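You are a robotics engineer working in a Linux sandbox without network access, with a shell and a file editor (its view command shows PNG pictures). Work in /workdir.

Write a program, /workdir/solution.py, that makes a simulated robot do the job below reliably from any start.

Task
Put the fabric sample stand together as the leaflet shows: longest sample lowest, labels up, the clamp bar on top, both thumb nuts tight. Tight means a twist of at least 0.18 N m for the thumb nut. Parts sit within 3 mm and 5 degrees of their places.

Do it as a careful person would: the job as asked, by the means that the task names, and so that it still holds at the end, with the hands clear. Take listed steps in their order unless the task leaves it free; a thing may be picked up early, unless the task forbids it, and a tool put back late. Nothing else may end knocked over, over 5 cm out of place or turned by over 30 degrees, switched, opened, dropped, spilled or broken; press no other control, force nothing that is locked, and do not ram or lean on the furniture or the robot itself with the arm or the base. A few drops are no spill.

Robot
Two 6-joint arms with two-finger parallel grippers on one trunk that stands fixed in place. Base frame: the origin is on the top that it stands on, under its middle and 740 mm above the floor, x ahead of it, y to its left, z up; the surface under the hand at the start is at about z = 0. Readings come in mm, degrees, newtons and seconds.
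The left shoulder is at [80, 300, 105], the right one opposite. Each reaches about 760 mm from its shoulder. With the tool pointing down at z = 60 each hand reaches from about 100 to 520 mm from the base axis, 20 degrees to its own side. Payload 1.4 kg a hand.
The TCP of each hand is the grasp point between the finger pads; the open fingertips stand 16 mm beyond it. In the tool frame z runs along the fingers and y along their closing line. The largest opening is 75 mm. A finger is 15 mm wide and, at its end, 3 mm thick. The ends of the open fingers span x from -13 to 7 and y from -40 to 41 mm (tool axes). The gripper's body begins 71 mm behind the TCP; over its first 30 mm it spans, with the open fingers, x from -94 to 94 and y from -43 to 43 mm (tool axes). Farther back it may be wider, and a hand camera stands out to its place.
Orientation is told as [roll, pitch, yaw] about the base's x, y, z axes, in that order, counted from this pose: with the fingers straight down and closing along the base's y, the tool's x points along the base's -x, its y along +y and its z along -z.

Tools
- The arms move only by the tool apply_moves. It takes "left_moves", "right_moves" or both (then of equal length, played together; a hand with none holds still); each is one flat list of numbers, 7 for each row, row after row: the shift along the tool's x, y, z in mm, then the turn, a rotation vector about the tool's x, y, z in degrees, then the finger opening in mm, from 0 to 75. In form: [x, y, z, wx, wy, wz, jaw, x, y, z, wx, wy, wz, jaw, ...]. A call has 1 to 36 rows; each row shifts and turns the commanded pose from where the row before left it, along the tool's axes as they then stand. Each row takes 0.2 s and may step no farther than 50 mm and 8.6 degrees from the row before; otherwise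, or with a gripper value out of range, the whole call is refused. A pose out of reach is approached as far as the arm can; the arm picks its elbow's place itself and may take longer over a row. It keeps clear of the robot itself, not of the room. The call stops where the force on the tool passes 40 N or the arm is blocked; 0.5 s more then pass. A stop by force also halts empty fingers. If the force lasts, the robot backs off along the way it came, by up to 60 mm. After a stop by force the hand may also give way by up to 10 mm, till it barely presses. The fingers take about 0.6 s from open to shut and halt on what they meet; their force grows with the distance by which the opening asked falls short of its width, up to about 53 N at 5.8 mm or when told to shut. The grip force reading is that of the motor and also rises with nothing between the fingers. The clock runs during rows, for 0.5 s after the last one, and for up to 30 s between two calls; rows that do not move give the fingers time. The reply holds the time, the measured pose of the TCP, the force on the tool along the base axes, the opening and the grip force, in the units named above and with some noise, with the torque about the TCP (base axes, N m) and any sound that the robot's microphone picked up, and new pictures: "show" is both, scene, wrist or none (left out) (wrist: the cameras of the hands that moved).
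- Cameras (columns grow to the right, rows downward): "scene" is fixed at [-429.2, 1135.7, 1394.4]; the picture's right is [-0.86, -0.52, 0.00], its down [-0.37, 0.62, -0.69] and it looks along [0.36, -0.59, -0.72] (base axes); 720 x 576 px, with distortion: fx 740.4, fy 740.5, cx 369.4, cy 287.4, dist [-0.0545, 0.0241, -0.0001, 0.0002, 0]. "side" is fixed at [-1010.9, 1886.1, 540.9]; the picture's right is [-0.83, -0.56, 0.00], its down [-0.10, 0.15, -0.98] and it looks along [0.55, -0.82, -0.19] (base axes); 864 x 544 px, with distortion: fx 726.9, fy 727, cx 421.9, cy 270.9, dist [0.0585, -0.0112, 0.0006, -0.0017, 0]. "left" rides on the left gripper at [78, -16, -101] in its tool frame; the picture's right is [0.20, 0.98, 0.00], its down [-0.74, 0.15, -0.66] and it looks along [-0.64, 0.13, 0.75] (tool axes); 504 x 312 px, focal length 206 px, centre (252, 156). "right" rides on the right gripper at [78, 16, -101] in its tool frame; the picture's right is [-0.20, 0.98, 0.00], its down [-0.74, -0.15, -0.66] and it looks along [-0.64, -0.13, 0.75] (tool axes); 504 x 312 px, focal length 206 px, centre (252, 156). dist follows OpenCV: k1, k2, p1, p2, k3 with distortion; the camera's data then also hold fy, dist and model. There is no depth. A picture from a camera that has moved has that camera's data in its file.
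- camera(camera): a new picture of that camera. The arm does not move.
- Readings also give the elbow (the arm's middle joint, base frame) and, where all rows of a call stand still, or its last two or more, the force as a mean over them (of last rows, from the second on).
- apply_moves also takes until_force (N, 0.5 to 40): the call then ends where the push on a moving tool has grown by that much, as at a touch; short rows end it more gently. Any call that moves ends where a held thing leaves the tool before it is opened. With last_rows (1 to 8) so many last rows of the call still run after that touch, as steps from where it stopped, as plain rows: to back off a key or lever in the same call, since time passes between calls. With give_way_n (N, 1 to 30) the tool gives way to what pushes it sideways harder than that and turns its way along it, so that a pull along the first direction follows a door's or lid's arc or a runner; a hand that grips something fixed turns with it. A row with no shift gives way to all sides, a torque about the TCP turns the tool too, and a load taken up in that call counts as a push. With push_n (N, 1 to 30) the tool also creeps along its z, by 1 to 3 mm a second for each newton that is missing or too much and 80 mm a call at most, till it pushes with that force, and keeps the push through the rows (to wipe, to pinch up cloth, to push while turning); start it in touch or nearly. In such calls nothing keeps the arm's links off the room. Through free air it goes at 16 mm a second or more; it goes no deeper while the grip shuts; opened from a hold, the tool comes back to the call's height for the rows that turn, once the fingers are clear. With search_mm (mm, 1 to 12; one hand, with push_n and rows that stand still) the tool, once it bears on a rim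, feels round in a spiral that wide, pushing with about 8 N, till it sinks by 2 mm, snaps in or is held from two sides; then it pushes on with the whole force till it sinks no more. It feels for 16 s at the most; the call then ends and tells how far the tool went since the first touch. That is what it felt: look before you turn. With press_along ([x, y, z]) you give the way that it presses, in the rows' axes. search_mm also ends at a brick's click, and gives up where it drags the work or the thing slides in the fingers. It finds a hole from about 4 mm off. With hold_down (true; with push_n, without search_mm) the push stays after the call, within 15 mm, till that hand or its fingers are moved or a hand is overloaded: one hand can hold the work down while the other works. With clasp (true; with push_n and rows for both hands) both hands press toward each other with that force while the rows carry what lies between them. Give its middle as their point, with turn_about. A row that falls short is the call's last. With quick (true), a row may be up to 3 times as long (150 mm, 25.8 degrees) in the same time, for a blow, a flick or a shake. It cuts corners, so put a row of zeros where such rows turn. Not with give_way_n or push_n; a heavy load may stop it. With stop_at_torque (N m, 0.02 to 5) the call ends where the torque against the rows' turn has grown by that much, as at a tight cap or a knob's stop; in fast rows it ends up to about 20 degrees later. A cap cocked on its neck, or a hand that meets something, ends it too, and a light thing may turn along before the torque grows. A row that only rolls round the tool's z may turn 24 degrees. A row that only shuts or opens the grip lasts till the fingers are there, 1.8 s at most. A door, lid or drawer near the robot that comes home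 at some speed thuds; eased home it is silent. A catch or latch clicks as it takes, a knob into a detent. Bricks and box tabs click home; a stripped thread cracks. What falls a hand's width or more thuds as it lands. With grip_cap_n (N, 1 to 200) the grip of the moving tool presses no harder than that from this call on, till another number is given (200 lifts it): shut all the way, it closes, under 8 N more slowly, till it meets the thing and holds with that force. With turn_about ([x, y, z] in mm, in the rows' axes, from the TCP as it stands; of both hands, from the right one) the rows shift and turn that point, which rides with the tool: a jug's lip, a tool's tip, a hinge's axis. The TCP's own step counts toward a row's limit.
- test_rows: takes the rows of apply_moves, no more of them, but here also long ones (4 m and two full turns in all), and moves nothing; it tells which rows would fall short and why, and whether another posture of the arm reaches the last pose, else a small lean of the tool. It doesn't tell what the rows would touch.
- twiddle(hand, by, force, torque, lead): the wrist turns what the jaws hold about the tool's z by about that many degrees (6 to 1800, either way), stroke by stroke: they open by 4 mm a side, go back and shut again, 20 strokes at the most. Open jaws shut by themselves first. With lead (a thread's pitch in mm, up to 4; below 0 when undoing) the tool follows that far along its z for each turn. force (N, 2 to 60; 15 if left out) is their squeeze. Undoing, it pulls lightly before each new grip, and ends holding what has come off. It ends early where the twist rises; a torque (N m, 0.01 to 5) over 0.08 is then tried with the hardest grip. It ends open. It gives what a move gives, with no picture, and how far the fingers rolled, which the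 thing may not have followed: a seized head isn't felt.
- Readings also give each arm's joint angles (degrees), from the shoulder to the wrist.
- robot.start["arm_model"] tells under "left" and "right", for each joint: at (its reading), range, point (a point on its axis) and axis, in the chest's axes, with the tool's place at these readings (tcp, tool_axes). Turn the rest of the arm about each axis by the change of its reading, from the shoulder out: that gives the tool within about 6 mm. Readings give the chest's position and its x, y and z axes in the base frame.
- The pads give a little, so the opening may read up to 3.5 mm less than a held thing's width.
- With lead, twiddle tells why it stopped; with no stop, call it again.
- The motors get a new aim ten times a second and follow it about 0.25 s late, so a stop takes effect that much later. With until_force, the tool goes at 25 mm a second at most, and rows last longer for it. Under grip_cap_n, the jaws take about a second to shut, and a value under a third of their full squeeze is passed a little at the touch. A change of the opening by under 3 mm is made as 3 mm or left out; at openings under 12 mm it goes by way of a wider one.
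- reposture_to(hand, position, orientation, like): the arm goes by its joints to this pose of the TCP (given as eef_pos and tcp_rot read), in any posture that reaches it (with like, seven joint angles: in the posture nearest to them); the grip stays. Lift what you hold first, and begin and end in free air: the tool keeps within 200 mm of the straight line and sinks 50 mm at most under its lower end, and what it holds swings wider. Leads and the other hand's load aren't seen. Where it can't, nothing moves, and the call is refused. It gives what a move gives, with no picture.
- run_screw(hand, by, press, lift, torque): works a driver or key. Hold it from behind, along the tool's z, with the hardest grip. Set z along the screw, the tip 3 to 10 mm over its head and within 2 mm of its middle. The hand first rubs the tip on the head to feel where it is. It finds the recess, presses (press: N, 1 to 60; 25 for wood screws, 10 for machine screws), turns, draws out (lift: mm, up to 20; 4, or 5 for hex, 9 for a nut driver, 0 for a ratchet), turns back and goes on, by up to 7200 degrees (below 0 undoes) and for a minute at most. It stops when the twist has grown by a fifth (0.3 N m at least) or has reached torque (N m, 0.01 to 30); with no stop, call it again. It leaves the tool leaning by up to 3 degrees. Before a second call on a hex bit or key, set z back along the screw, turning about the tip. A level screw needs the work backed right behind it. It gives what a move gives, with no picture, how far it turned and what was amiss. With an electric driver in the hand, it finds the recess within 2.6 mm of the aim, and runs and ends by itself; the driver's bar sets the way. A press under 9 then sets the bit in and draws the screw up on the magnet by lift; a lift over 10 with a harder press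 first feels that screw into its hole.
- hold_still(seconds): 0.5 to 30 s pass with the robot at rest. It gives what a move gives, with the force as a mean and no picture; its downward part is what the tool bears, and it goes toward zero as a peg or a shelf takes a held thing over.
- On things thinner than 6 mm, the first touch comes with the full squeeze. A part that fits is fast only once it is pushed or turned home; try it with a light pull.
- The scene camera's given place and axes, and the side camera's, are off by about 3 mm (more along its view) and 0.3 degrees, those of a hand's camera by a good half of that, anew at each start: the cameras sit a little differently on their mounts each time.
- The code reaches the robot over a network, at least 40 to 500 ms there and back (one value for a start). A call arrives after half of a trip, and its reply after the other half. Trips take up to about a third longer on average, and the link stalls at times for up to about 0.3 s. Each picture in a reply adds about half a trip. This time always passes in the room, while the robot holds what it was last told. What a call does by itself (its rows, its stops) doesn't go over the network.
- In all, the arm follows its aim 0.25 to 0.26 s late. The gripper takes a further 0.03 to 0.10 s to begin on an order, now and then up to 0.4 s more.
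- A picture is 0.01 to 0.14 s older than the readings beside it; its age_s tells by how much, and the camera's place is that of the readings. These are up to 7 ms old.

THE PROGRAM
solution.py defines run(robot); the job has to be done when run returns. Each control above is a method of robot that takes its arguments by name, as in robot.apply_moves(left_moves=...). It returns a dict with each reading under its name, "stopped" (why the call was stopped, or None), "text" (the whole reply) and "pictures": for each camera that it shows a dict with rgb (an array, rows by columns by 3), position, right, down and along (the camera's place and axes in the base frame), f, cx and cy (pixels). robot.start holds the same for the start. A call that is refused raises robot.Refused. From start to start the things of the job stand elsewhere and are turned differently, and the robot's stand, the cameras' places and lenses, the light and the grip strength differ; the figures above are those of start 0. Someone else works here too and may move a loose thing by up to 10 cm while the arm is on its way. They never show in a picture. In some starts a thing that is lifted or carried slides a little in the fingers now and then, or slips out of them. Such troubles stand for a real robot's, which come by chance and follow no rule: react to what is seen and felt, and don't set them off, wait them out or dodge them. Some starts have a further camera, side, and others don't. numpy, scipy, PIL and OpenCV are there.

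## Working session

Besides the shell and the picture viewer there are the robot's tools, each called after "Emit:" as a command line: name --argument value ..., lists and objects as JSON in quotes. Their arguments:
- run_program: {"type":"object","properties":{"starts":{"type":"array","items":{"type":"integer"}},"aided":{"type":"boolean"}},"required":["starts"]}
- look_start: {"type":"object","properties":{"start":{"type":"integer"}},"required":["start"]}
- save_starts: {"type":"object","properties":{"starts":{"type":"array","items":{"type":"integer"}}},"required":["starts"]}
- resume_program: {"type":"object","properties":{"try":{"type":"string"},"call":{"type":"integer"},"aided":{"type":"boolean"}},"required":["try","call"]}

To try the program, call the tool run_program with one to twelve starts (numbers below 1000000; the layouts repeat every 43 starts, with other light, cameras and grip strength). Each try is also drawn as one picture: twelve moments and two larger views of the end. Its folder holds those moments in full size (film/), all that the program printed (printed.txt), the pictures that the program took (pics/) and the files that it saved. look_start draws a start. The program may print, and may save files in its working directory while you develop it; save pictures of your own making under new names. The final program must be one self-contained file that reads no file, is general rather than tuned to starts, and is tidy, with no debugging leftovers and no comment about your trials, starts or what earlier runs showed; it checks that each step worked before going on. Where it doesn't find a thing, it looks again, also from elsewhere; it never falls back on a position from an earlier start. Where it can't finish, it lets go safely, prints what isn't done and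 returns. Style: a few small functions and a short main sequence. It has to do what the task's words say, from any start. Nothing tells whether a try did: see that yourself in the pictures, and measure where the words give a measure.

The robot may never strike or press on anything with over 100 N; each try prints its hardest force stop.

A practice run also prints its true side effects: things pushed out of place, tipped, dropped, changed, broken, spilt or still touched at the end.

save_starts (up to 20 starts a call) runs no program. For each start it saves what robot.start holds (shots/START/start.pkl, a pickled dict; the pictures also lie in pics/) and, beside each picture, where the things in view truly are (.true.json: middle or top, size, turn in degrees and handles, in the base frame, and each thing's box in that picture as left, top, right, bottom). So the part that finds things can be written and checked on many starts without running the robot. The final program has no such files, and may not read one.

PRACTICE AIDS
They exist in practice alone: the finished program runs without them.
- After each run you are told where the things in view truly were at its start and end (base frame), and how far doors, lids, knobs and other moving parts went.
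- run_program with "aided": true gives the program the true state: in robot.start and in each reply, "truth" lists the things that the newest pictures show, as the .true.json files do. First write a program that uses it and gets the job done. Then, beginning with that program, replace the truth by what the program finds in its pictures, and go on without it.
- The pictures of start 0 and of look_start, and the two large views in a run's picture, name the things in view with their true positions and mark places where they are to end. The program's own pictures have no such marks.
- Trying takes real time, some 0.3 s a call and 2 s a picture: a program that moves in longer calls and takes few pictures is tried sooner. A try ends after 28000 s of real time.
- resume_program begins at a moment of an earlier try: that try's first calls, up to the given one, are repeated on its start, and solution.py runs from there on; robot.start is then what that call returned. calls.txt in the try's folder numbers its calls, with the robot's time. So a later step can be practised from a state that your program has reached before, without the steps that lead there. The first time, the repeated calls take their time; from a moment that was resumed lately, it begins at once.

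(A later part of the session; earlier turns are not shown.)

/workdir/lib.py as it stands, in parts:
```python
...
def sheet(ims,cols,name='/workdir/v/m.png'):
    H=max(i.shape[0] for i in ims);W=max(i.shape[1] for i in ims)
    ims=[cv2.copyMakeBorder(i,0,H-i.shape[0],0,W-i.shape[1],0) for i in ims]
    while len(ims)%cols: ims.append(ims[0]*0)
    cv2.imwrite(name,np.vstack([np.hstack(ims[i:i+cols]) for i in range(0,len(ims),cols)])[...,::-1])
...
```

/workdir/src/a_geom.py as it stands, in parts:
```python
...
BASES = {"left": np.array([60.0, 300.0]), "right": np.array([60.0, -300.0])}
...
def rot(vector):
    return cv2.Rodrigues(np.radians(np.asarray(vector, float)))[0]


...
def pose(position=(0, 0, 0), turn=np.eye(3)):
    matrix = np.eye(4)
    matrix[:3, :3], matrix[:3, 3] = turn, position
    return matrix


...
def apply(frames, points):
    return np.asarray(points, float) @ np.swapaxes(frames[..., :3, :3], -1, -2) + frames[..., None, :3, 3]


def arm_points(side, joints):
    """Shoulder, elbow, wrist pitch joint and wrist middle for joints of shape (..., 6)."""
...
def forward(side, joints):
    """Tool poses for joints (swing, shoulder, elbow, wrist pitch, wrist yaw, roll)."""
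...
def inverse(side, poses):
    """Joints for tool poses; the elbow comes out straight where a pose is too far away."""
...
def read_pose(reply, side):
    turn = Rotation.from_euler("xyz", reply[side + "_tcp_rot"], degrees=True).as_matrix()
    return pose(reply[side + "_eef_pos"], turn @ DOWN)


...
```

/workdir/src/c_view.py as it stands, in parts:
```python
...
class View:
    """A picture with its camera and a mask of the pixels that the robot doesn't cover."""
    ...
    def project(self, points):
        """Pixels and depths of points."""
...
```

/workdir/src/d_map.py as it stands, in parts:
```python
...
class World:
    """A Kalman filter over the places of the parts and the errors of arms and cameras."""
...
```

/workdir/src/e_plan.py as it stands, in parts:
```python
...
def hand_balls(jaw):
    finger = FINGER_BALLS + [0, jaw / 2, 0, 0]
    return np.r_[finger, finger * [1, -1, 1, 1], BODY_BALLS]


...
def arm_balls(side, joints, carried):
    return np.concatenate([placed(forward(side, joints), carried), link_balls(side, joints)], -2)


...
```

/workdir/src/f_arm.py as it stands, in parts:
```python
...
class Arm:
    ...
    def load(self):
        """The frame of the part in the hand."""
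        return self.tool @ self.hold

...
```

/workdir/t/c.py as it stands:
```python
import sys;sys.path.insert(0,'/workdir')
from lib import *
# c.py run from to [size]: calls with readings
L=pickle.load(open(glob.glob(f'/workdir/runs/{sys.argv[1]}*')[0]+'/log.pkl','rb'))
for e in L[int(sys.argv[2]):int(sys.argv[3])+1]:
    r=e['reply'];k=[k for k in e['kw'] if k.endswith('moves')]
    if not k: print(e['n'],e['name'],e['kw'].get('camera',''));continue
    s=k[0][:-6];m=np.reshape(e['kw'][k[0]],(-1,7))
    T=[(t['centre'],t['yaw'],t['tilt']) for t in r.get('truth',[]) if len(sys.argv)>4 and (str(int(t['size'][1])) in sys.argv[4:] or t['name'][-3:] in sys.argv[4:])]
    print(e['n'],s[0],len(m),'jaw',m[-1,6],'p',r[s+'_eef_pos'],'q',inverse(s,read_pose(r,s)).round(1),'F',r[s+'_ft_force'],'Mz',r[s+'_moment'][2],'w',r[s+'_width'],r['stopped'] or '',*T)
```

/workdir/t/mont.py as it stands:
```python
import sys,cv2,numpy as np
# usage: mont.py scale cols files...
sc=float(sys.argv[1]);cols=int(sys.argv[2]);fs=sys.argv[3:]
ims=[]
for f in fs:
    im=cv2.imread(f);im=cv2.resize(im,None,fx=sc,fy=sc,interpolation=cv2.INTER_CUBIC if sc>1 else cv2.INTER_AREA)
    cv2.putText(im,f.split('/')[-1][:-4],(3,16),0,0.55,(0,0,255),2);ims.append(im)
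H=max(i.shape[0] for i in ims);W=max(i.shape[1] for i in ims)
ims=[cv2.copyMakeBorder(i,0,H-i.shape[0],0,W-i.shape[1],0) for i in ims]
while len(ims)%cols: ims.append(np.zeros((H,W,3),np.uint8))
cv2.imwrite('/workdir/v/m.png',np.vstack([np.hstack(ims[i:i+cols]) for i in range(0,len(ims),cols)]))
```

View /workdir/v/m.png

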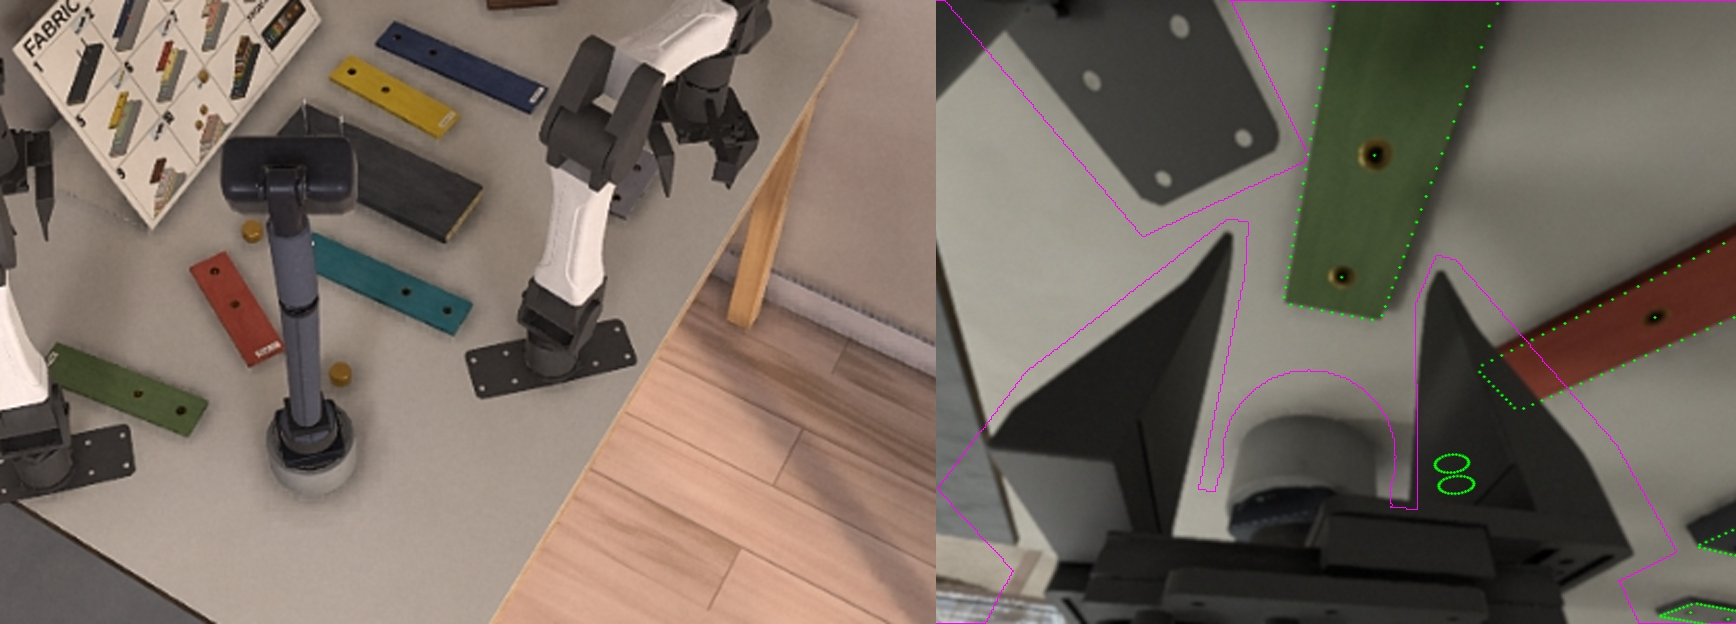

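```bash
cd /workdir && export OMP_NUM_THREADS=1 && python3 - <<'EOF'
from lib import *
q=np.array([-86.6,-21.,133.9,66.5,-1.1,-36.9]);T=forward('left',q);print(T.round(2),arm_points('left',q))
print(apply(T,[[78,-16,-101],[94,0,-101],[-94,0,-86],[0,43,-86],[0,-43,-86],[0,94,-86],[0,-94,-86],[-44,0,-166]]))
s=cv2.imread('start0/pics/000_side.png');a=cv2.imread('start0/pics/000_scene.png')
st=pickle.load(open('shots/0/start.pkl','rb'));w=World(st);ims=[]
for n in('side','scene'):
    v=View(n,st['pictures'][n])
    for side in BASES:
        k=6;c=np.int32(v.project(read_pose(st,side)[:3,3]+[0,0,90])[0]);im=cv2.resize(v.picture['rgb'],None,fx=k,fy=k,interpolation=cv2.INTER_CUBIC)
        im=np.uint8(255*(im/255)**.55)
        B=arm_balls(side,w.postures[side],hand_balls(75));uv,z=v.project(B[:,:3])
        for u,zz,r in zip(uv,z,B[:,3]): cv2.circle(im,np.int32(u*k+(k-1)/2).tolist(),int(k*r*v.picture['f']/zz),(0,255,0),1)
        im=cv2.copyMakeBorder(im,400,400,400,400,0);ims.append(im[c[1]*k:c[1]*k+800,c[0]*k+130:c[0]*k+670])
sheet(ims,4);im=cv2.imread('v/m.png');cv2.imwrite('v/m.png',cv2.resize(im,None,fx=.8,fy=.8,interpolation=cv2.INTER_AREA))
EOF
```

```text
[[  0.55   0.83  -0.02  91.59]
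 [  0.83  -0.55  -0.01 159.85]
 [ -0.02  -0.01  -1.    70.41]
 [  0.     0.     0.     1.  ]] [[ 61.19 280.04 105.1 ]
 [ 55.58 374.48 351.57]
 [ 70.35 125.87 311.54]
 [ 70.39 125.1  237.55]]
[[123.16 234.89 169.98]
 [145.33 239.39 169.51]
 [ 41.31  82.48 158.26]
 [129.03 137.11 156.  ]
 [ 57.33 184.59 156.78]
 [171.56 108.96 155.54]
 [ 14.81 212.75 157.24]
 [ 70.39 125.09 237.25]]
```

View /workdir/v/m.png

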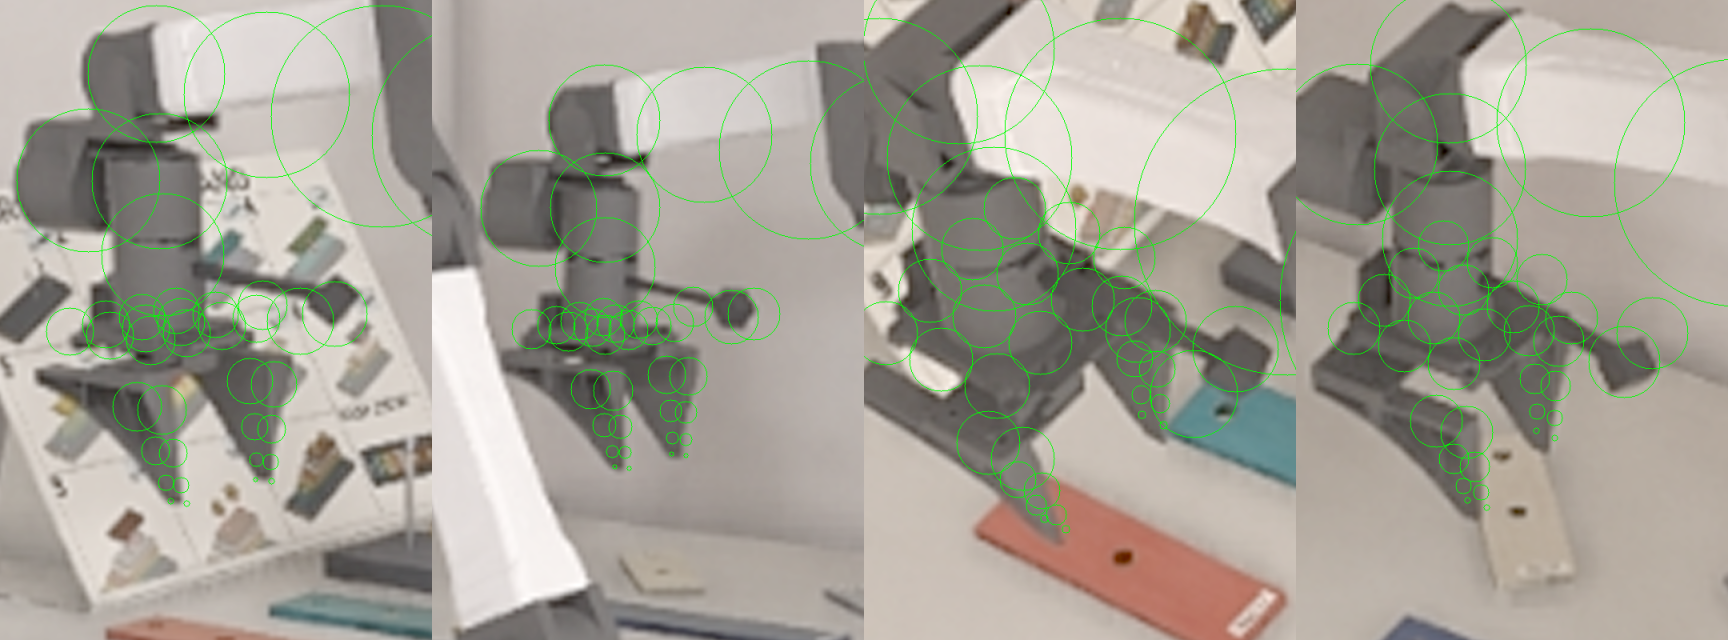

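```bash
cd /workdir && export OMP_NUM_THREADS=1 && python3 t/mont.py 0.55 3 runs/029_start249/d0168.jpg runs/029_start249/d0190.jpg runs/029_start233/d0152.jpg runs/029_start221/d0439.jpg $(ls runs/029_start221/d04[5-7]*.jpg | head -2); awk -F'[][]' '$2>=428 && $2<=470' runs/029_start221/dbg.txt | cut -c1-170
```

```text
[428]   obs right dcam 0.2 0.1 foot seco | lost 
[429]  over [ 1.   0.5 23.1  0.1  0.2  0.1] [188.5 -94.9   0.    0.1] [([464.0, -79.0, 94.0], 56.0, 0), ([190.0, -95.0, 9.0], 14.0, 0)]
[431]   grip 26.0 55.5 tip [188.6 -93.8   5.2] F [1.0, -0.5, 7.7] M [0.02, 0.09, -0.07]
[432]   held d [-0.4  0.1  0.5 -0.  -0.1 -0. ] [17.  1.] holes 0 tip [0.4 0.1 4.4] load [187.9 -94.    0.5   0.1] [([464.0, -79.0, 94.0], 56.0, 0), ([190.0, -94.0, 9.0], 
[435]   obs right dcam 0.0 0.0 foot? | lost 
[437]   obs right dcam 0.0 0.0 foot? | lost 
[439]   obs right dcam 0.0 0.0 foot? | lost 
[439] TROUBLE the foot isn't where it was
[443]   obs right dcam 0.0 0.0  | lost foot
[445]  let go [ 388.3 -250.    -0.7   -0.1] [ 388.3 -250.    -0.7   -0.1] [([464.0, -79.0, 94.0], 56.0, 0), ([389.0, -251.0, 9.0], 13.0, 1)]
[445]   open M [-0.03, -0.06, -0.01] [-1.8, -1.3, 8.9] 26.0
[449]   obs right dcam 0.2 0.0 seco | lost foot
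[450]   obs scene dcam 0.0 0.0  | lost foot
[452]   obs right dcam 0.1 0.0 seco | lost foot
[453]   obs scene dcam 0.0 0.0  | lost foot
[455]   obs right dcam 0.1 0.0 seco | lost foot
[456]   obs scene dcam 0.0 0.0 seco | lost foot
[460]   obs left dcam 0.3 0.1 seco | lost foot
[461]   obs scene dcam 0.0 0.0 seco | lost foot
[465]   obs right dcam 0.0 0.0  | lost foot
[466]   obs scene dcam 0.0 0.0  | lost foot
[468]   obs right dcam 0.0 0.0  | lost foot
[469]   obs scene dcam 0.0 0.0 seco | lost foot
```

View /workdir/v/m.png

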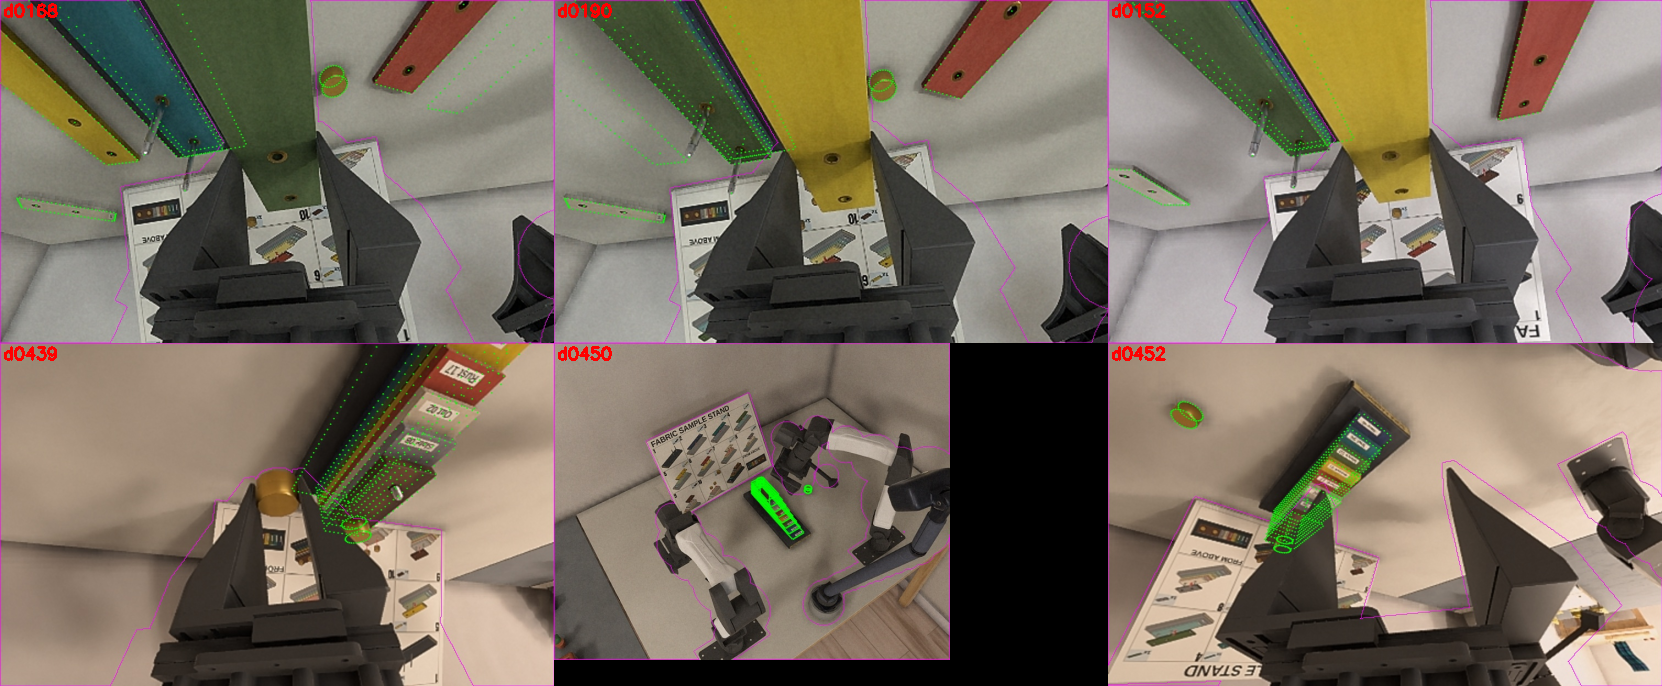

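```bash
cd /workdir && export OMP_NUM_THREADS=1 && awk -F'[][]' '$2>=36 && $2<=56' runs/029_start222/dbg.txt | cut -c1-200; python3 t/c.py 029_start222 48 53 250 | cut -c1-220; echo; awk -F'[][]' '$2>=36 && $2<=122' runs/029_start237/dbg.txt | cut -c1-150 | grep -v "tap" ; grep -c tap runs/029_start237/dbg.txt;  python3 t/c.py 029_start237 117 122 250 | cut -c1-220
```

```text
[37]   tap [0. 0.] [  0.7   1.1 -11.6] hov z 11.3 rot [ 1.5  2.5 -0.1] F [-0.7, -0.1, 0.4]
[37]  threaded left navy sample [ 0.9  0.6 -0.9] q [-28.8  20.4  84.9  64.8   7.1  27.9] load [360.1 122.2  89.6  -0.1] [([362.0, 121.0, 94.0], -90.0, 3)]
[52] TROUBLE the navy sample sticks on the posts
[56]   held d [ 0.7  0.7  0.4 -0.6  0.1  0.3] [47.  1.] holes 2 tip [24.5 -1.6  3.8] load [442.6 300.4  38.2 -39.9] [([443.0, 297.0, 41.0], -130.0, 0)]
[56]   obs left dcam 1.3 0.3 foot yell red ? | lost 
48 l 4 jaw 0.0 p [382.0, 119.4, 103.0] q [-28.7  16.5  89.8  59.4   6.1  29.2] F [-1.3, 0.1, 9.9] Mz 0.03 w 48.9  ([363.0, 121.0, 90.0], -90.0, 1)
49 l 2 jaw 0.0 p [382.5, 121.7, 105.5] q [-28.4  16.6  89.1  60.3   6.   28.6] F [-1.4, 1.3, -2.4] Mz 0.03 w 48.9  ([362.0, 121.0, 92.0], -90.0, 1)
50 l 4 jaw 0.0 p [382.0, 120.0, 102.8] q [-28.7  16.1  90.4  58.8   6.1  28.5] F [-0.8, 0.6, 9.2] Mz 0.01 w 48.9  ([363.0, 121.0, 90.0], -91.0, 1)
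51 l 2 jaw 0.0 p [381.6, 119.8, 107.2] q [-28.7  17.   88.3  61.2   6.1  29. ] F [-2.1, 0.6, -2.2] Mz -0.01 w 48.9  ([362.0, 121.0, 94.0], -90.0, 0)
52 l 4 jaw 0.0 p [382.0, 119.6, 102.9] q [-28.8  16.4  90.1  59.2   6.4  29.1] F [-0.9, 0.5, 10.1] Mz 0.0 w 48.9  ([363.0, 121.0, 90.0], -90.0, 1)
53 l 6 jaw 0.0 p [380.3, 121.0, 134.9] q [-28.8  16.2  83.1  66.6   6.5  29.2] F [-1.7, 1.5, -2.3] Mz 0.02 w 48.9  ([361.0, 122.0, 121.0], -90.0, 1)

[36]   obs scene dcam 0.0 0.0 foot navy teal gree clam firs seco | lost beig
[40]   obs left dcam 0.3 0.1 foot teal gree red  firs | lost beig
[41]   obs scene dcam 0.0 0.0 foot navy teal gree yell grey clam firs | lost beig
[45]   obs right dcam 0.4 0.1 foot teal gree yell red  firs seco | lost beig
[46]   obs scene dcam 0.0 0.0 foot navy teal gree yell grey clam firs seco | lost beig
[50]   obs left dcam 0.3 0.1 teal gree red  | lost beig
[51]   obs scene dcam 0.1 0.0 foot navy teal gree yell grey clam firs seco | lost beig
[55]   obs right dcam 0.6 0.2 foot navy teal gree yell red  clam seco | lost beig
[56]   obs scene dcam 0.0 0.0 foot navy teal gree yell grey clam firs seco | lost beig
[60]   obs left dcam 0.2 0.1 foot teal red  seco | lost beig
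[61]   obs scene dcam 0.1 0.0 foot navy teal gree yell grey clam firs seco | lost beig
[65]   obs right dcam 0.3 0.1 foot teal gree yell red  seco | lost beig
[66]   obs scene dcam 0.0 0.0 foot navy teal gree yell clam firs seco | lost beig
[70]   obs left dcam 0.3 0.2 teal red  | lost beig
[71]   obs scene dcam 0.1 0.0 foot navy teal gree yell grey clam firs seco | lost beig
[75]   obs right dcam 0.7 0.2 foot navy teal yell grey clam seco | lost beig
[76]   obs scene dcam 0.0 0.0 foot navy teal gree yell grey clam firs seco | lost beig
[80]   obs left dcam 0.0 0.0  | lost beig
[81]   obs scene dcam 0.0 0.0 foot navy teal gree yell grey clam firs seco? | lost beig
[85]   obs right dcam 0.4 0.1 foot navy yell beig grey | lost 
[86]   obs scene dcam 0.1 0.0 foot navy teal gree yell beig grey clam firs seco | lost 
[86] PLAN t=212 navy sample [ 317.  -420.2    0.    11.9] ('mount', 'right', 0.5, array([ 37.7,   0. ,   0. , 180. ]), 15, array([-3. ,  0. , 19.8,  0
[88]   obs right dcam 0.6 0.1 foot navy yell beig seco | lost 
[90]   obs right dcam 0.6 0.0 foot navy yell beig seco | lost 
[91]  over [-1.1 -1.  15.2 -0.1  0.2 -0.2] [ 316.8 -420.1    0.    11.9] [([315.0, -418.0, 4.0], -78.0, 0)]
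[93]   grip 49.1 56.7 tip [ 354.7 -412.     0.9] F [0.8, -1.5, 8.6] M [0.08, 0.23, -0.02]
[94]   held d [ 0.2 -0.6 -0.2  0.1  0.1 -0.3] [42.  1.] holes 2 tip [38.2  0.8  1.2] load [ 317.1 -420.5   -0.2   11.6] [([315.0, -419.0, 4.0], -79.0,
[97]   obs right dcam 0.4 0.1 foot teal beig seco | lost 
[106]  threaded right navy sample [-0.6  0.3 -0.8] q [ 21.2  16.2  89.1  64.1  -5.1 -19.8] load [ 361.7 -180.8   91.7    0. ] [([361.0, -179.0, 95.0],
[121] TROUBLE the navy sample sticks on the posts
25
117 r 4 jaw 0.0 p [396.5, -176.4, 100.9] q [ 21.   12.7  95.4  55.2  -6.4 -17.5] F [-2.4, -1.2, 9.1] Mz -0.14 w 48.8  ([362.0, -180.0, 84.0], -90.0, 4)
118 r 2 jaw 0.0 p [395.5, -173.5, 107.2] q [ 21.4  13.1  93.4  57.3  -6.3 -18. ] F [-0.9, -0.9, -1.8] Mz 0.04 w 48.8  ([361.0, -179.0, 90.0], -90.0, 3)
119 r 4 jaw 0.0 p [395.4, -173.8, 104.6] q [ 21.4  12.1  95.3  55.4  -6.4 -18.1] F [0.0, -1.2, 11.2] Mz -0.01 w 48.8  ([362.0, -179.0, 87.0], -90.0, 4)
120 r 2 jaw 0.0 p [396.3, -176.2, 106.8] q [ 21.1  12.5  94.3  56.4  -6.4 -17.7] F [-1.6, -0.6, -1.9] Mz -0.01 w 48.8  ([361.0, -179.0, 89.0], -90.0, 4)
121 r 4 jaw 0.0 p [396.5, -176.0, 100.9] q [ 21.1  12.6  95.5  55.1  -6.5 -17.7] F [-1.0, -0.4, 7.5] Mz -0.04 w 48.8  ([362.0, -179.0, 84.0], -90.0, 4)
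122 r 6 jaw 0.0 p [397.3, -175.8, 140.9] q [ 21.   12.9  86.1  64.3  -6.2 -17.5] F [-1.8, -0.7, -1.3] Mz -0.01 w 48.8  ([362.0, -179.0, 123.0], -90.0, 4)
```

```bash
cd /workdir && export OMP_NUM_THREADS=1 && cat > t/low.py <<'EOF'
import re,glob,sys
for d in sorted(glob.glob(f'runs/{sys.argv[1]}*')):
    o=[];taps=0
    for l in open(d+'/dbg.txt'):
        m=re.match(r'\[(\d+)\]',l)
        if not m: continue
        n=int(m[1])
        if ' tap ' in l: taps+=1
        if 'threaded' in l:
            w=l.split();t0=n;name=w[2][0]+':'+w[3][:4]
            if 'None' in l[:60]: o.append(f'{name} X');t0=None
            else: tilt=re.findall(r', (\d+)\)',l)
        if ('let go' in l or 'sticks' in l) and taps and t0:
            o.append(f"{name} {taps-1}"+(f"/{(n-t0)//2-1}t{tilt[0]}" if 'firs' not in name and 'seco' not in name else '')+('!' if 'sticks' in l else ''));taps=0
    print(d[-3:],' '.join(f'{x:13s}' for x in o))
EOF
python3 t/low.py 029
```

```text
216 r:navy 1/0t2  r:teal 1/0t3  l:gree 1/5t2  l:yell 2/1t2  l:red 2/0t2   r:beig 1/0t3  l:grey 1/0t2  r:clam 1/3t2  l:firs 1     
217 r:navy 1/0t3  r:teal 1/0t2  r:gree 1/6t2  l:yell 1/0t2  l:red 2/0t2   l:beig 2/0t2  r:grey 1/0t2  l:clam 4/2t1  l:firs 1      l:seco X      l:seco 30    
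218 r:navy 1/0t2  l:teal 1/0t3  l:gree 1/1t2  l:yell 2/0t2  l:red 1/1t3   l:beig 1/0t2  r:grey 1/0t3  l:clam 1/1t2  r:firs 1      l:seco 1     
219 r:navy 1/0t2  r:teal 1/0t3  l:gree 2/1t3  r:yell 1/0t3  l:red 1/1t3   r:beig 1/0t3  l:grey 1/3t3  r:clam 2/3t2  l:firs 1      l:seco 5     
221 r:navy 1/0t3  r:teal 1/2t2  r:gree 1/0t2  r:yell 1/0t3  r:red 2/0t3   r:beig 1/0t2  r:grey 1/0t3  r:clam 1/0t2  r:firs 2     
222 l:navy 1/6t3! l:navy 1/1t3  l:teal 2/0t2  l:gree 1/2t2  l:yell 1/0t3  l:red 1/2t3   l:beig 1/0t3  l:grey 1/1t2  l:clam 4/0t3  l:firs 1      l:seco 9     
223 l:navy 1/0t2  r:teal 2/0t3  l:gree 1/2t2  r:yell 1/0t2  l:red 1/1t3   l:beig 2/0t3  r:grey 4/0t3  r:clam 1/0t1  r:firs 2      l:seco 2     
225 r:navy 1/0t3  r:teal 1/0t2  l:gree 1/7t3  r:yell 1/1t3  l:red 1/0t2   r:beig 1/0t3  r:grey 1/0t3  r:clam 2/0t2  r:firs 1      l:seco X      l:seco 17    
233 r:navy 1/1t2  r:teal 3/2t2  r:gree 1/0t2 
237 r:navy 1/6t2! r:navy 1/0t2  r:teal 1/0t2  r:gree 1/0t3  r:yell 1/3t4  r:red 1/0t3   r:beig 1/0t3  r:grey 1/1t3  r:clam 1/0t4  r:firs 2      r:seco 3     
249 r:navy 1/0t1  r:teal 1/2t2  r:gree 1/1t2 
255 r:navy 1/1t2  r:teal 2/3t1 
```

```bash
cd /workdir && export OMP_NUM_THREADS=1 && awk -F'[][]' '$2>=243 && $2<=272' runs/029_start223/dbg.txt | cut -c1-190; echo;  awk -F'[][]' '$2>=262 && $2<=280' runs/029_start225/dbg.txt | cut -c1-190; echo; awk -F'[][]' '$2>=48 && $2<=62' runs/029_start225/dbg.txt | cut -c1-190; echo; awk -F'[][]' '$2>=156 && $2<=176' runs/029_start222/dbg.txt | cut -c1-190;  python3 t/c.py 029_start222 160 164 208 | cut -c1-260
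```

```text
[246]   obs left dcam 1.1 0.3 foot clam | lost 
[248]   obs left dcam 0.7 0.2 clam | lost 
[249]  over [-0.3 -0.8 19.3 -0.3 -0.1 -0.2] [ 272.5 -205.4    0.   -52.3] [([275.0, -204.0, 5.0], 38.0, 0)]
[251]   grip 48.8 55.7 tip [ 249.9 -175.4    1.8] F [-1.5, 1.5, 3.4] M [0.07, 0.01, 0.01]
[252]   held d [ 0.  -0.1 -1.1 -0.3  0.2 -1.1] [28.  1.] holes 2 tip [-38.2  -0.6   2.3] load [ 272.9 -205.2   -1.1  -53.4] [([276.0, -204.0, 5.0], 37.0, 0)]
[253] TROUBLE the left arm has no free way
[257]   obs left dcam 0.0 0.0  | lost 
[259]  let go [ 263.7 -201.1    0.1  -60.5] [ 263.7 -201.1    0.1  -60.5] [([266.0, -199.0, 5.0], 30.0, 0)]
[259]   open M [0.08, -0.02, -0.04] [-0.8, 0.7, 4.0] 48.8
[261] PLAN t=492 clamp bar [ 263.7 -201.1    0.   -60.5] ('mount', 'left', 0.8, array([-26.,   0.,   0., 180.]), 28, array([71. ,  0. , 75.8,  0. ]))
[263]   obs left dcam 0.2 0.0 clam | lost 
[263] TROUBLE the left arm has no free way
[265] PLAN t=497 clamp bar [ 263.1 -200.1    0.   -60.2] ('mount', 'right', 1.9, array([13.,  0.,  0., -0.]), 24, array([ 71. ,   0. ,  75.8, 180. ]))
[269]   obs right dcam 0.4 0.1 foot clam firs | lost 
[271]   obs right dcam 0.6 0.1 foot clam firs | lost 
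[272]  over [ 0.6 -0.5 15.7 -0.3  0.2 -0.1] [ 263.4 -199.9    0.   -60.1] [([266.0, -199.0, 5.0], 30.0, 0)]

[262]   tap [0. 0.] [-0.4 -1.2 -0.7] hov z 8.7 rot [-0.5  1.2  0. ] F [-2.3, -1.0, 4.1]
[265]   tap [0.2 0.2] [ 0.4 -0.1 -8.9] hov z 12.3 rot [-1.3  2.1  0.1] F [0.3, -0.9, 0.4]
[265]  threaded right clamp bar [ 0.5  0.1 -0.2] q [ 30.4  36.3  61.6  72.6  -6.5 -29.1] load [433.9 -78.9  89.1  -0. ] [([435.0, -80.0, 94.0], 90.0, 2)]
[267]  let go [434.3 -78.   76.3   0.3] [433.5 -79.1  75.8  -0. ] [([435.0, -79.0, 82.0], 90.0, 1)]
[267]   open M [-0.06, 0.11, -0.01] [1.5, 0.3, 4.4] 49.0
[269] PLAN t=525 first thumb nut [297.5 178.4   0.   -0.3] ('mount', 'right', 0.4, array([   0.7,    1.2,    0. , -120. ]), 28, array([100. ,   0. ,  91.5, -30. ]))
[271]   obs right dcam 1.6 0.3 firs seco | lost 
[271] TROUBLE the right arm has no free way
[273] PLAN t=531 first thumb nut [297.6 178.2   0.   -0.3] ('mount', 'right', 0.6, array([ -0.4,   1.4,   0. , -75. ]), 28, array([100. ,   0. ,  91.5, -75. ]))
[275]   obs right dcam 0.3 0.1 firs seco | lost 
[277]   obs right dcam 0.4 0.0 firs seco | lost 
[278]  over [ 1.4 -0.1 30.1  0.2 -0.2 -0.2] [297.6 178.1   0.   -0.3] [([300.0, 177.0, 9.0], 134.0, 0), ([295.0, 307.0, 9.0], -93.0, 0)]
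[280]   grip 26.3 53.7 tip [295.6 178.4   5.1] F [2.3, 0.4, 7.4] M [-0.05, 0.04, 0.02]

[50]   tap [0. 0.] [ -0.6  -0.5 -14.7] hov z 9.8 rot [-1.9  3.  -0. ] F [-0.4, -1.4, -0.7]
[50]  threaded right navy sample [-1.3 -1.1  0.7] q [ 32.5  31.   70.8  69.3  -7.7 -31.1] load [359.9 -80.4  87.2  -0.1] [([362.0, -81.0, 88.0], -89.0, 3)]
[52]  let go [359.2 -78.9  22.8   0.3] [361.1 -79.4  19.8  -0. ] [([361.0, -80.0, 25.0], -89.0, 0)]
[52]   open M [-0.02, 0.34, -0.05] [1.5, -0.2, 3.6] 49.0
[54] PLAN t=156 teal sample [ 267.9   79.5    0.  -179.8] ('mount', 'right', 2.9, array([ 54.3,   0. ,   0. , 180. ]), 15, array([ 7.5,  0. , 27.8,  0. ]))
[55] STOP None right hand out of reach, approached as far as the arm can: row 11 (row 11: joint 4 at its end (1 is at the shoulder); short by 10.0 mm and 8.0 degrees) right joints allow a tu
[55] TROUBLE the right arm was stopped
[57] PLAN t=162 teal sample [ 267.9   79.5    0.  -179.8] ('lay', 'left', 3.0, array([-6.,  0.,  0., -0.]), 0, array([140., -50.,   0.,  80.]))
[61]   obs left dcam 2.5 0.2 foot teal gree yell red  firs seco | lost 

[157]  over [-1.6 -0.4 15.6  0.2  0.  -0. ] [417.7 -49.3   0.    3.1] [([418.0, -52.0, 4.0], -87.0, 0)]
[159]   grip 48.6 57.9 tip [424.7 -48.8   2.7] F [-0.5, -0.2, 5.7] M [0.04, 0.07, -0.02]
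[160]   held d [ 1.   0.7 -0.6  0.1 -0.   0. ] [41.  1.] holes 2 tip [ 5.8 -0.7  3.3] load [418.7 -48.5  -0.6   3.1] [([418.0, -52.0, 4.0], -87.0, 0)]
[162] STOP stopped in row 14 (left hand): the held thing left the tool; the commanded pose is now the measured one left joints allow a turn about the tool's z of: [140.0, -110.0] stopped in 
[162] TROUBLE the left arm was stopped
[162]   open M [-0.02, 0.04, 0.04] [1.4, -0.3, 1.1] 0.0
[167]   obs left dcam 0.3 0.1 red  | lost yell
[168]   obs scene dcam 0.0 0.0 foot yell red  beig grey clam | lost 
[168] PLAN t=377 yellow sample [390.7 229.    0.    0.1] ('mount', 'left', 0.2, array([  6.3,   0. ,   0. , 180. ]), 15, array([28.5,  0. , 43.8,  0. ]))
[170]   obs left dcam 0.1 0.0 foot yell red  | lost 
[172]   obs left dcam 0.4 0.1 foot? yell red  | lost 
[173]  over [-1.2  0.2 14.4  0.1 -0.  -0.2] [391.4 228.2   0.    0.3] [([391.0, 226.0, 4.0], -90.0, 0)]
[175]   grip 48.9 58.4 tip [398.1 228.1   2.3] F [-1.5, -0.3, 8.7] M [0.05, 0.02, -0.09]
[176]   held d [-0.1  0.7 -0.3  0.1 -0.   0.2] [40.  1.] holes 2 tip [ 6.6 -0.7  2.7] load [391.4 229.   -0.3   0.5] [([392.0, 227.0, 4.0], -89.0, 0)]
160 camera left
161 l 6 jaw 0.0 p [419.5, -49.8, 57.8] q [-45.1  49.5  48.6  68.   13.8  48. ] F [-2.9, 2.2, -0.2] Mz -0.04 w 48.6  ([383.0, 120.0, 40.0], -90.0, 0)
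162 l 14 jaw 0.0 p [394.8, 225.3, 131.6] q [-12.5   6.5  96.1  57.7   3.2  13. ] F [1.4, -0.3, 1.1] Mz 0.04 w 0.0 stopped in row 14 (left hand): the held thing left the tool; the commanded pose is now the measured one ([383.0, 120.0, 40.0], -90.0, 0)
163 l 3 jaw 18.0 p [395.1, 225.4, 131.7] q [-12.5   6.4  96.2  57.5   3.3  12.8] F [0.6, -0.1, -0.7] Mz -0.01 w 17.9  ([383.0, 120.0, 40.0], -90.0, 0)
164 l 4 jaw 18.0 p [392.3, 226.0, 134.5] q [-12.4   6.3  95.6  58.7   3.   12.4] F [0.2, 1.2, -1.3] Mz 0.03 w 17.9  ([383.0, 120.0, 40.0], -90.0, 0)
```

```bash
cd /workdir && export OMP_NUM_THREADS=1 && awk -F'[][]' '$2>=458 && $2<=474' runs/029_start216/dbg.txt | cut -c1-170;  awk -F'[][]' '$2>=72 && $2<=84' runs/029_start219/dbg.txt | cut -c1-170; python3 t/mont.py 0.55 3 runs/029_start216/d0464.jpg runs/029_start216/d0469.jpg runs/029_start216/d0471.jpg runs/029_start219/d0078.jpg runs/029_start219/d0080.jpg runs/029_start255/d0116.jpg;python3 - <<'EOF'
from lib import *
L=pickle.load(open('runs/029_start225/log.pkl','rb'));e=L[55];T=read_pose(L[54]['reply'],'right')
for r in np.reshape(e['kw']['right_moves'],(-1,7))[:]:
    T=T@pose(r[:3],rot(r[3:6]));q=inverse('right',T)
    if q[3]>84: print(q.round())
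EOF
tail -1 runs/029_start225/dbg.txt
```

```text
[458]   open M [-0.1, -0.09, 0.39] [-4.1, 2.3, 0.9] 25.7
[460] PLAN t=1282 second thumb nut [100.8 182.2   0.    0. ] ('mount', 'right', 0.4, array([ -0.4,   1.4,   0. , -75. ]), 28, array([ 42. ,   0. ,  91.5, -60. ]))
[464]   obs right dcam 0.6 0.1 seco | lost 
[465] STOP None right hand out of reach, approached as far as the arm can: row 2 (row 2: the arm would meet the robot's body; short by 31.0 mm and 1.0 degrees) right join
[465] TROUBLE the right arm was stopped
[467] PLAN t=1291 second thumb nut [102.1 182.5   0.    0.1] ('mount', 'right', 0.9, array([ -1.,   1.,   0., -45.]), 28, array([ 42. ,   0. ,  91.5, -90. ]))
[469]   obs right dcam 0.3 0.1 seco | lost 
[471]   obs right dcam 0.0 0.0 seco? | lost 
[471] TROUBLE the second thumb nut isn't where it was
[72]  let go [320.   19.3  28.    0.8] [320.5  19.4  27.8   0.2] [([322.0, 20.0, 32.0], -89.0, 0)]
[72]   open M [0.02, 0.41, 0.01] [1.6, 0.9, 5.7] 48.7
[74] PLAN t=189 green sample [256.2 333.7   0.    0.2] ('mount', 'left', 0.7, array([ 30.7,   0. ,   0. , 180. ]), 15, array([18. ,  0. , 35.8,  0. ]))
[78]   obs left dcam 1.0 0.4 foot gree red  firs seco | lost 
[80]   obs left dcam 0.7 0.1 gree? red  seco | lost 
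[80] TROUBLE the green sample isn't where it was
[84]   obs left dcam 0.4 0.1 foot gree yell red  firs seco | lost 
[41. 31. 60. 84. -0. 12.]
[42. 32. 60. 85.  1. 19.]
[44. 32. 59. 86.  2. 25.]
[46. 33. 58. 87.  3. 32.]
[47. 33. 58. 89.  4. 39.]
[49. 33. 57. 90.  5. 45.]
[50. 34. 56. 91.  6. 52.]
[52. 34. 56. 92.  7. 58.]
[53. 35. 55. 93.  8. 65.]
[55. 35. 54. 94.  9. 72.]
[56. 36. 53. 95. 10. 78.]
[58. 36. 53. 96. 11. 85.]
[59. 37. 52. 97. 12. 91.]
[61. 37. 51. 98. 13. 98.]
[ 62.  38.  51.  99.  14. 105.]
[ 64.  38.  50. 101.  15. 111.]
[ 65.  38.  49. 102.  16. 118.]
[ 65.  34.  64.  89.  16. 118.]
[ 65.  34.  64.  89.  16. 118.]
[ 65.  34.  64.  89.  16. 118.]
[ 65.  34.  64.  89.  16. 118.]
[710] END t=2131 clock 1204.9 [('left', array([-0. ,  0.7, -0. ,  3.9, -2.7,  6.4])), ('right', array([ 0.3,  0.8,  0.4, -3. , -1.4, -2. ]))]
```

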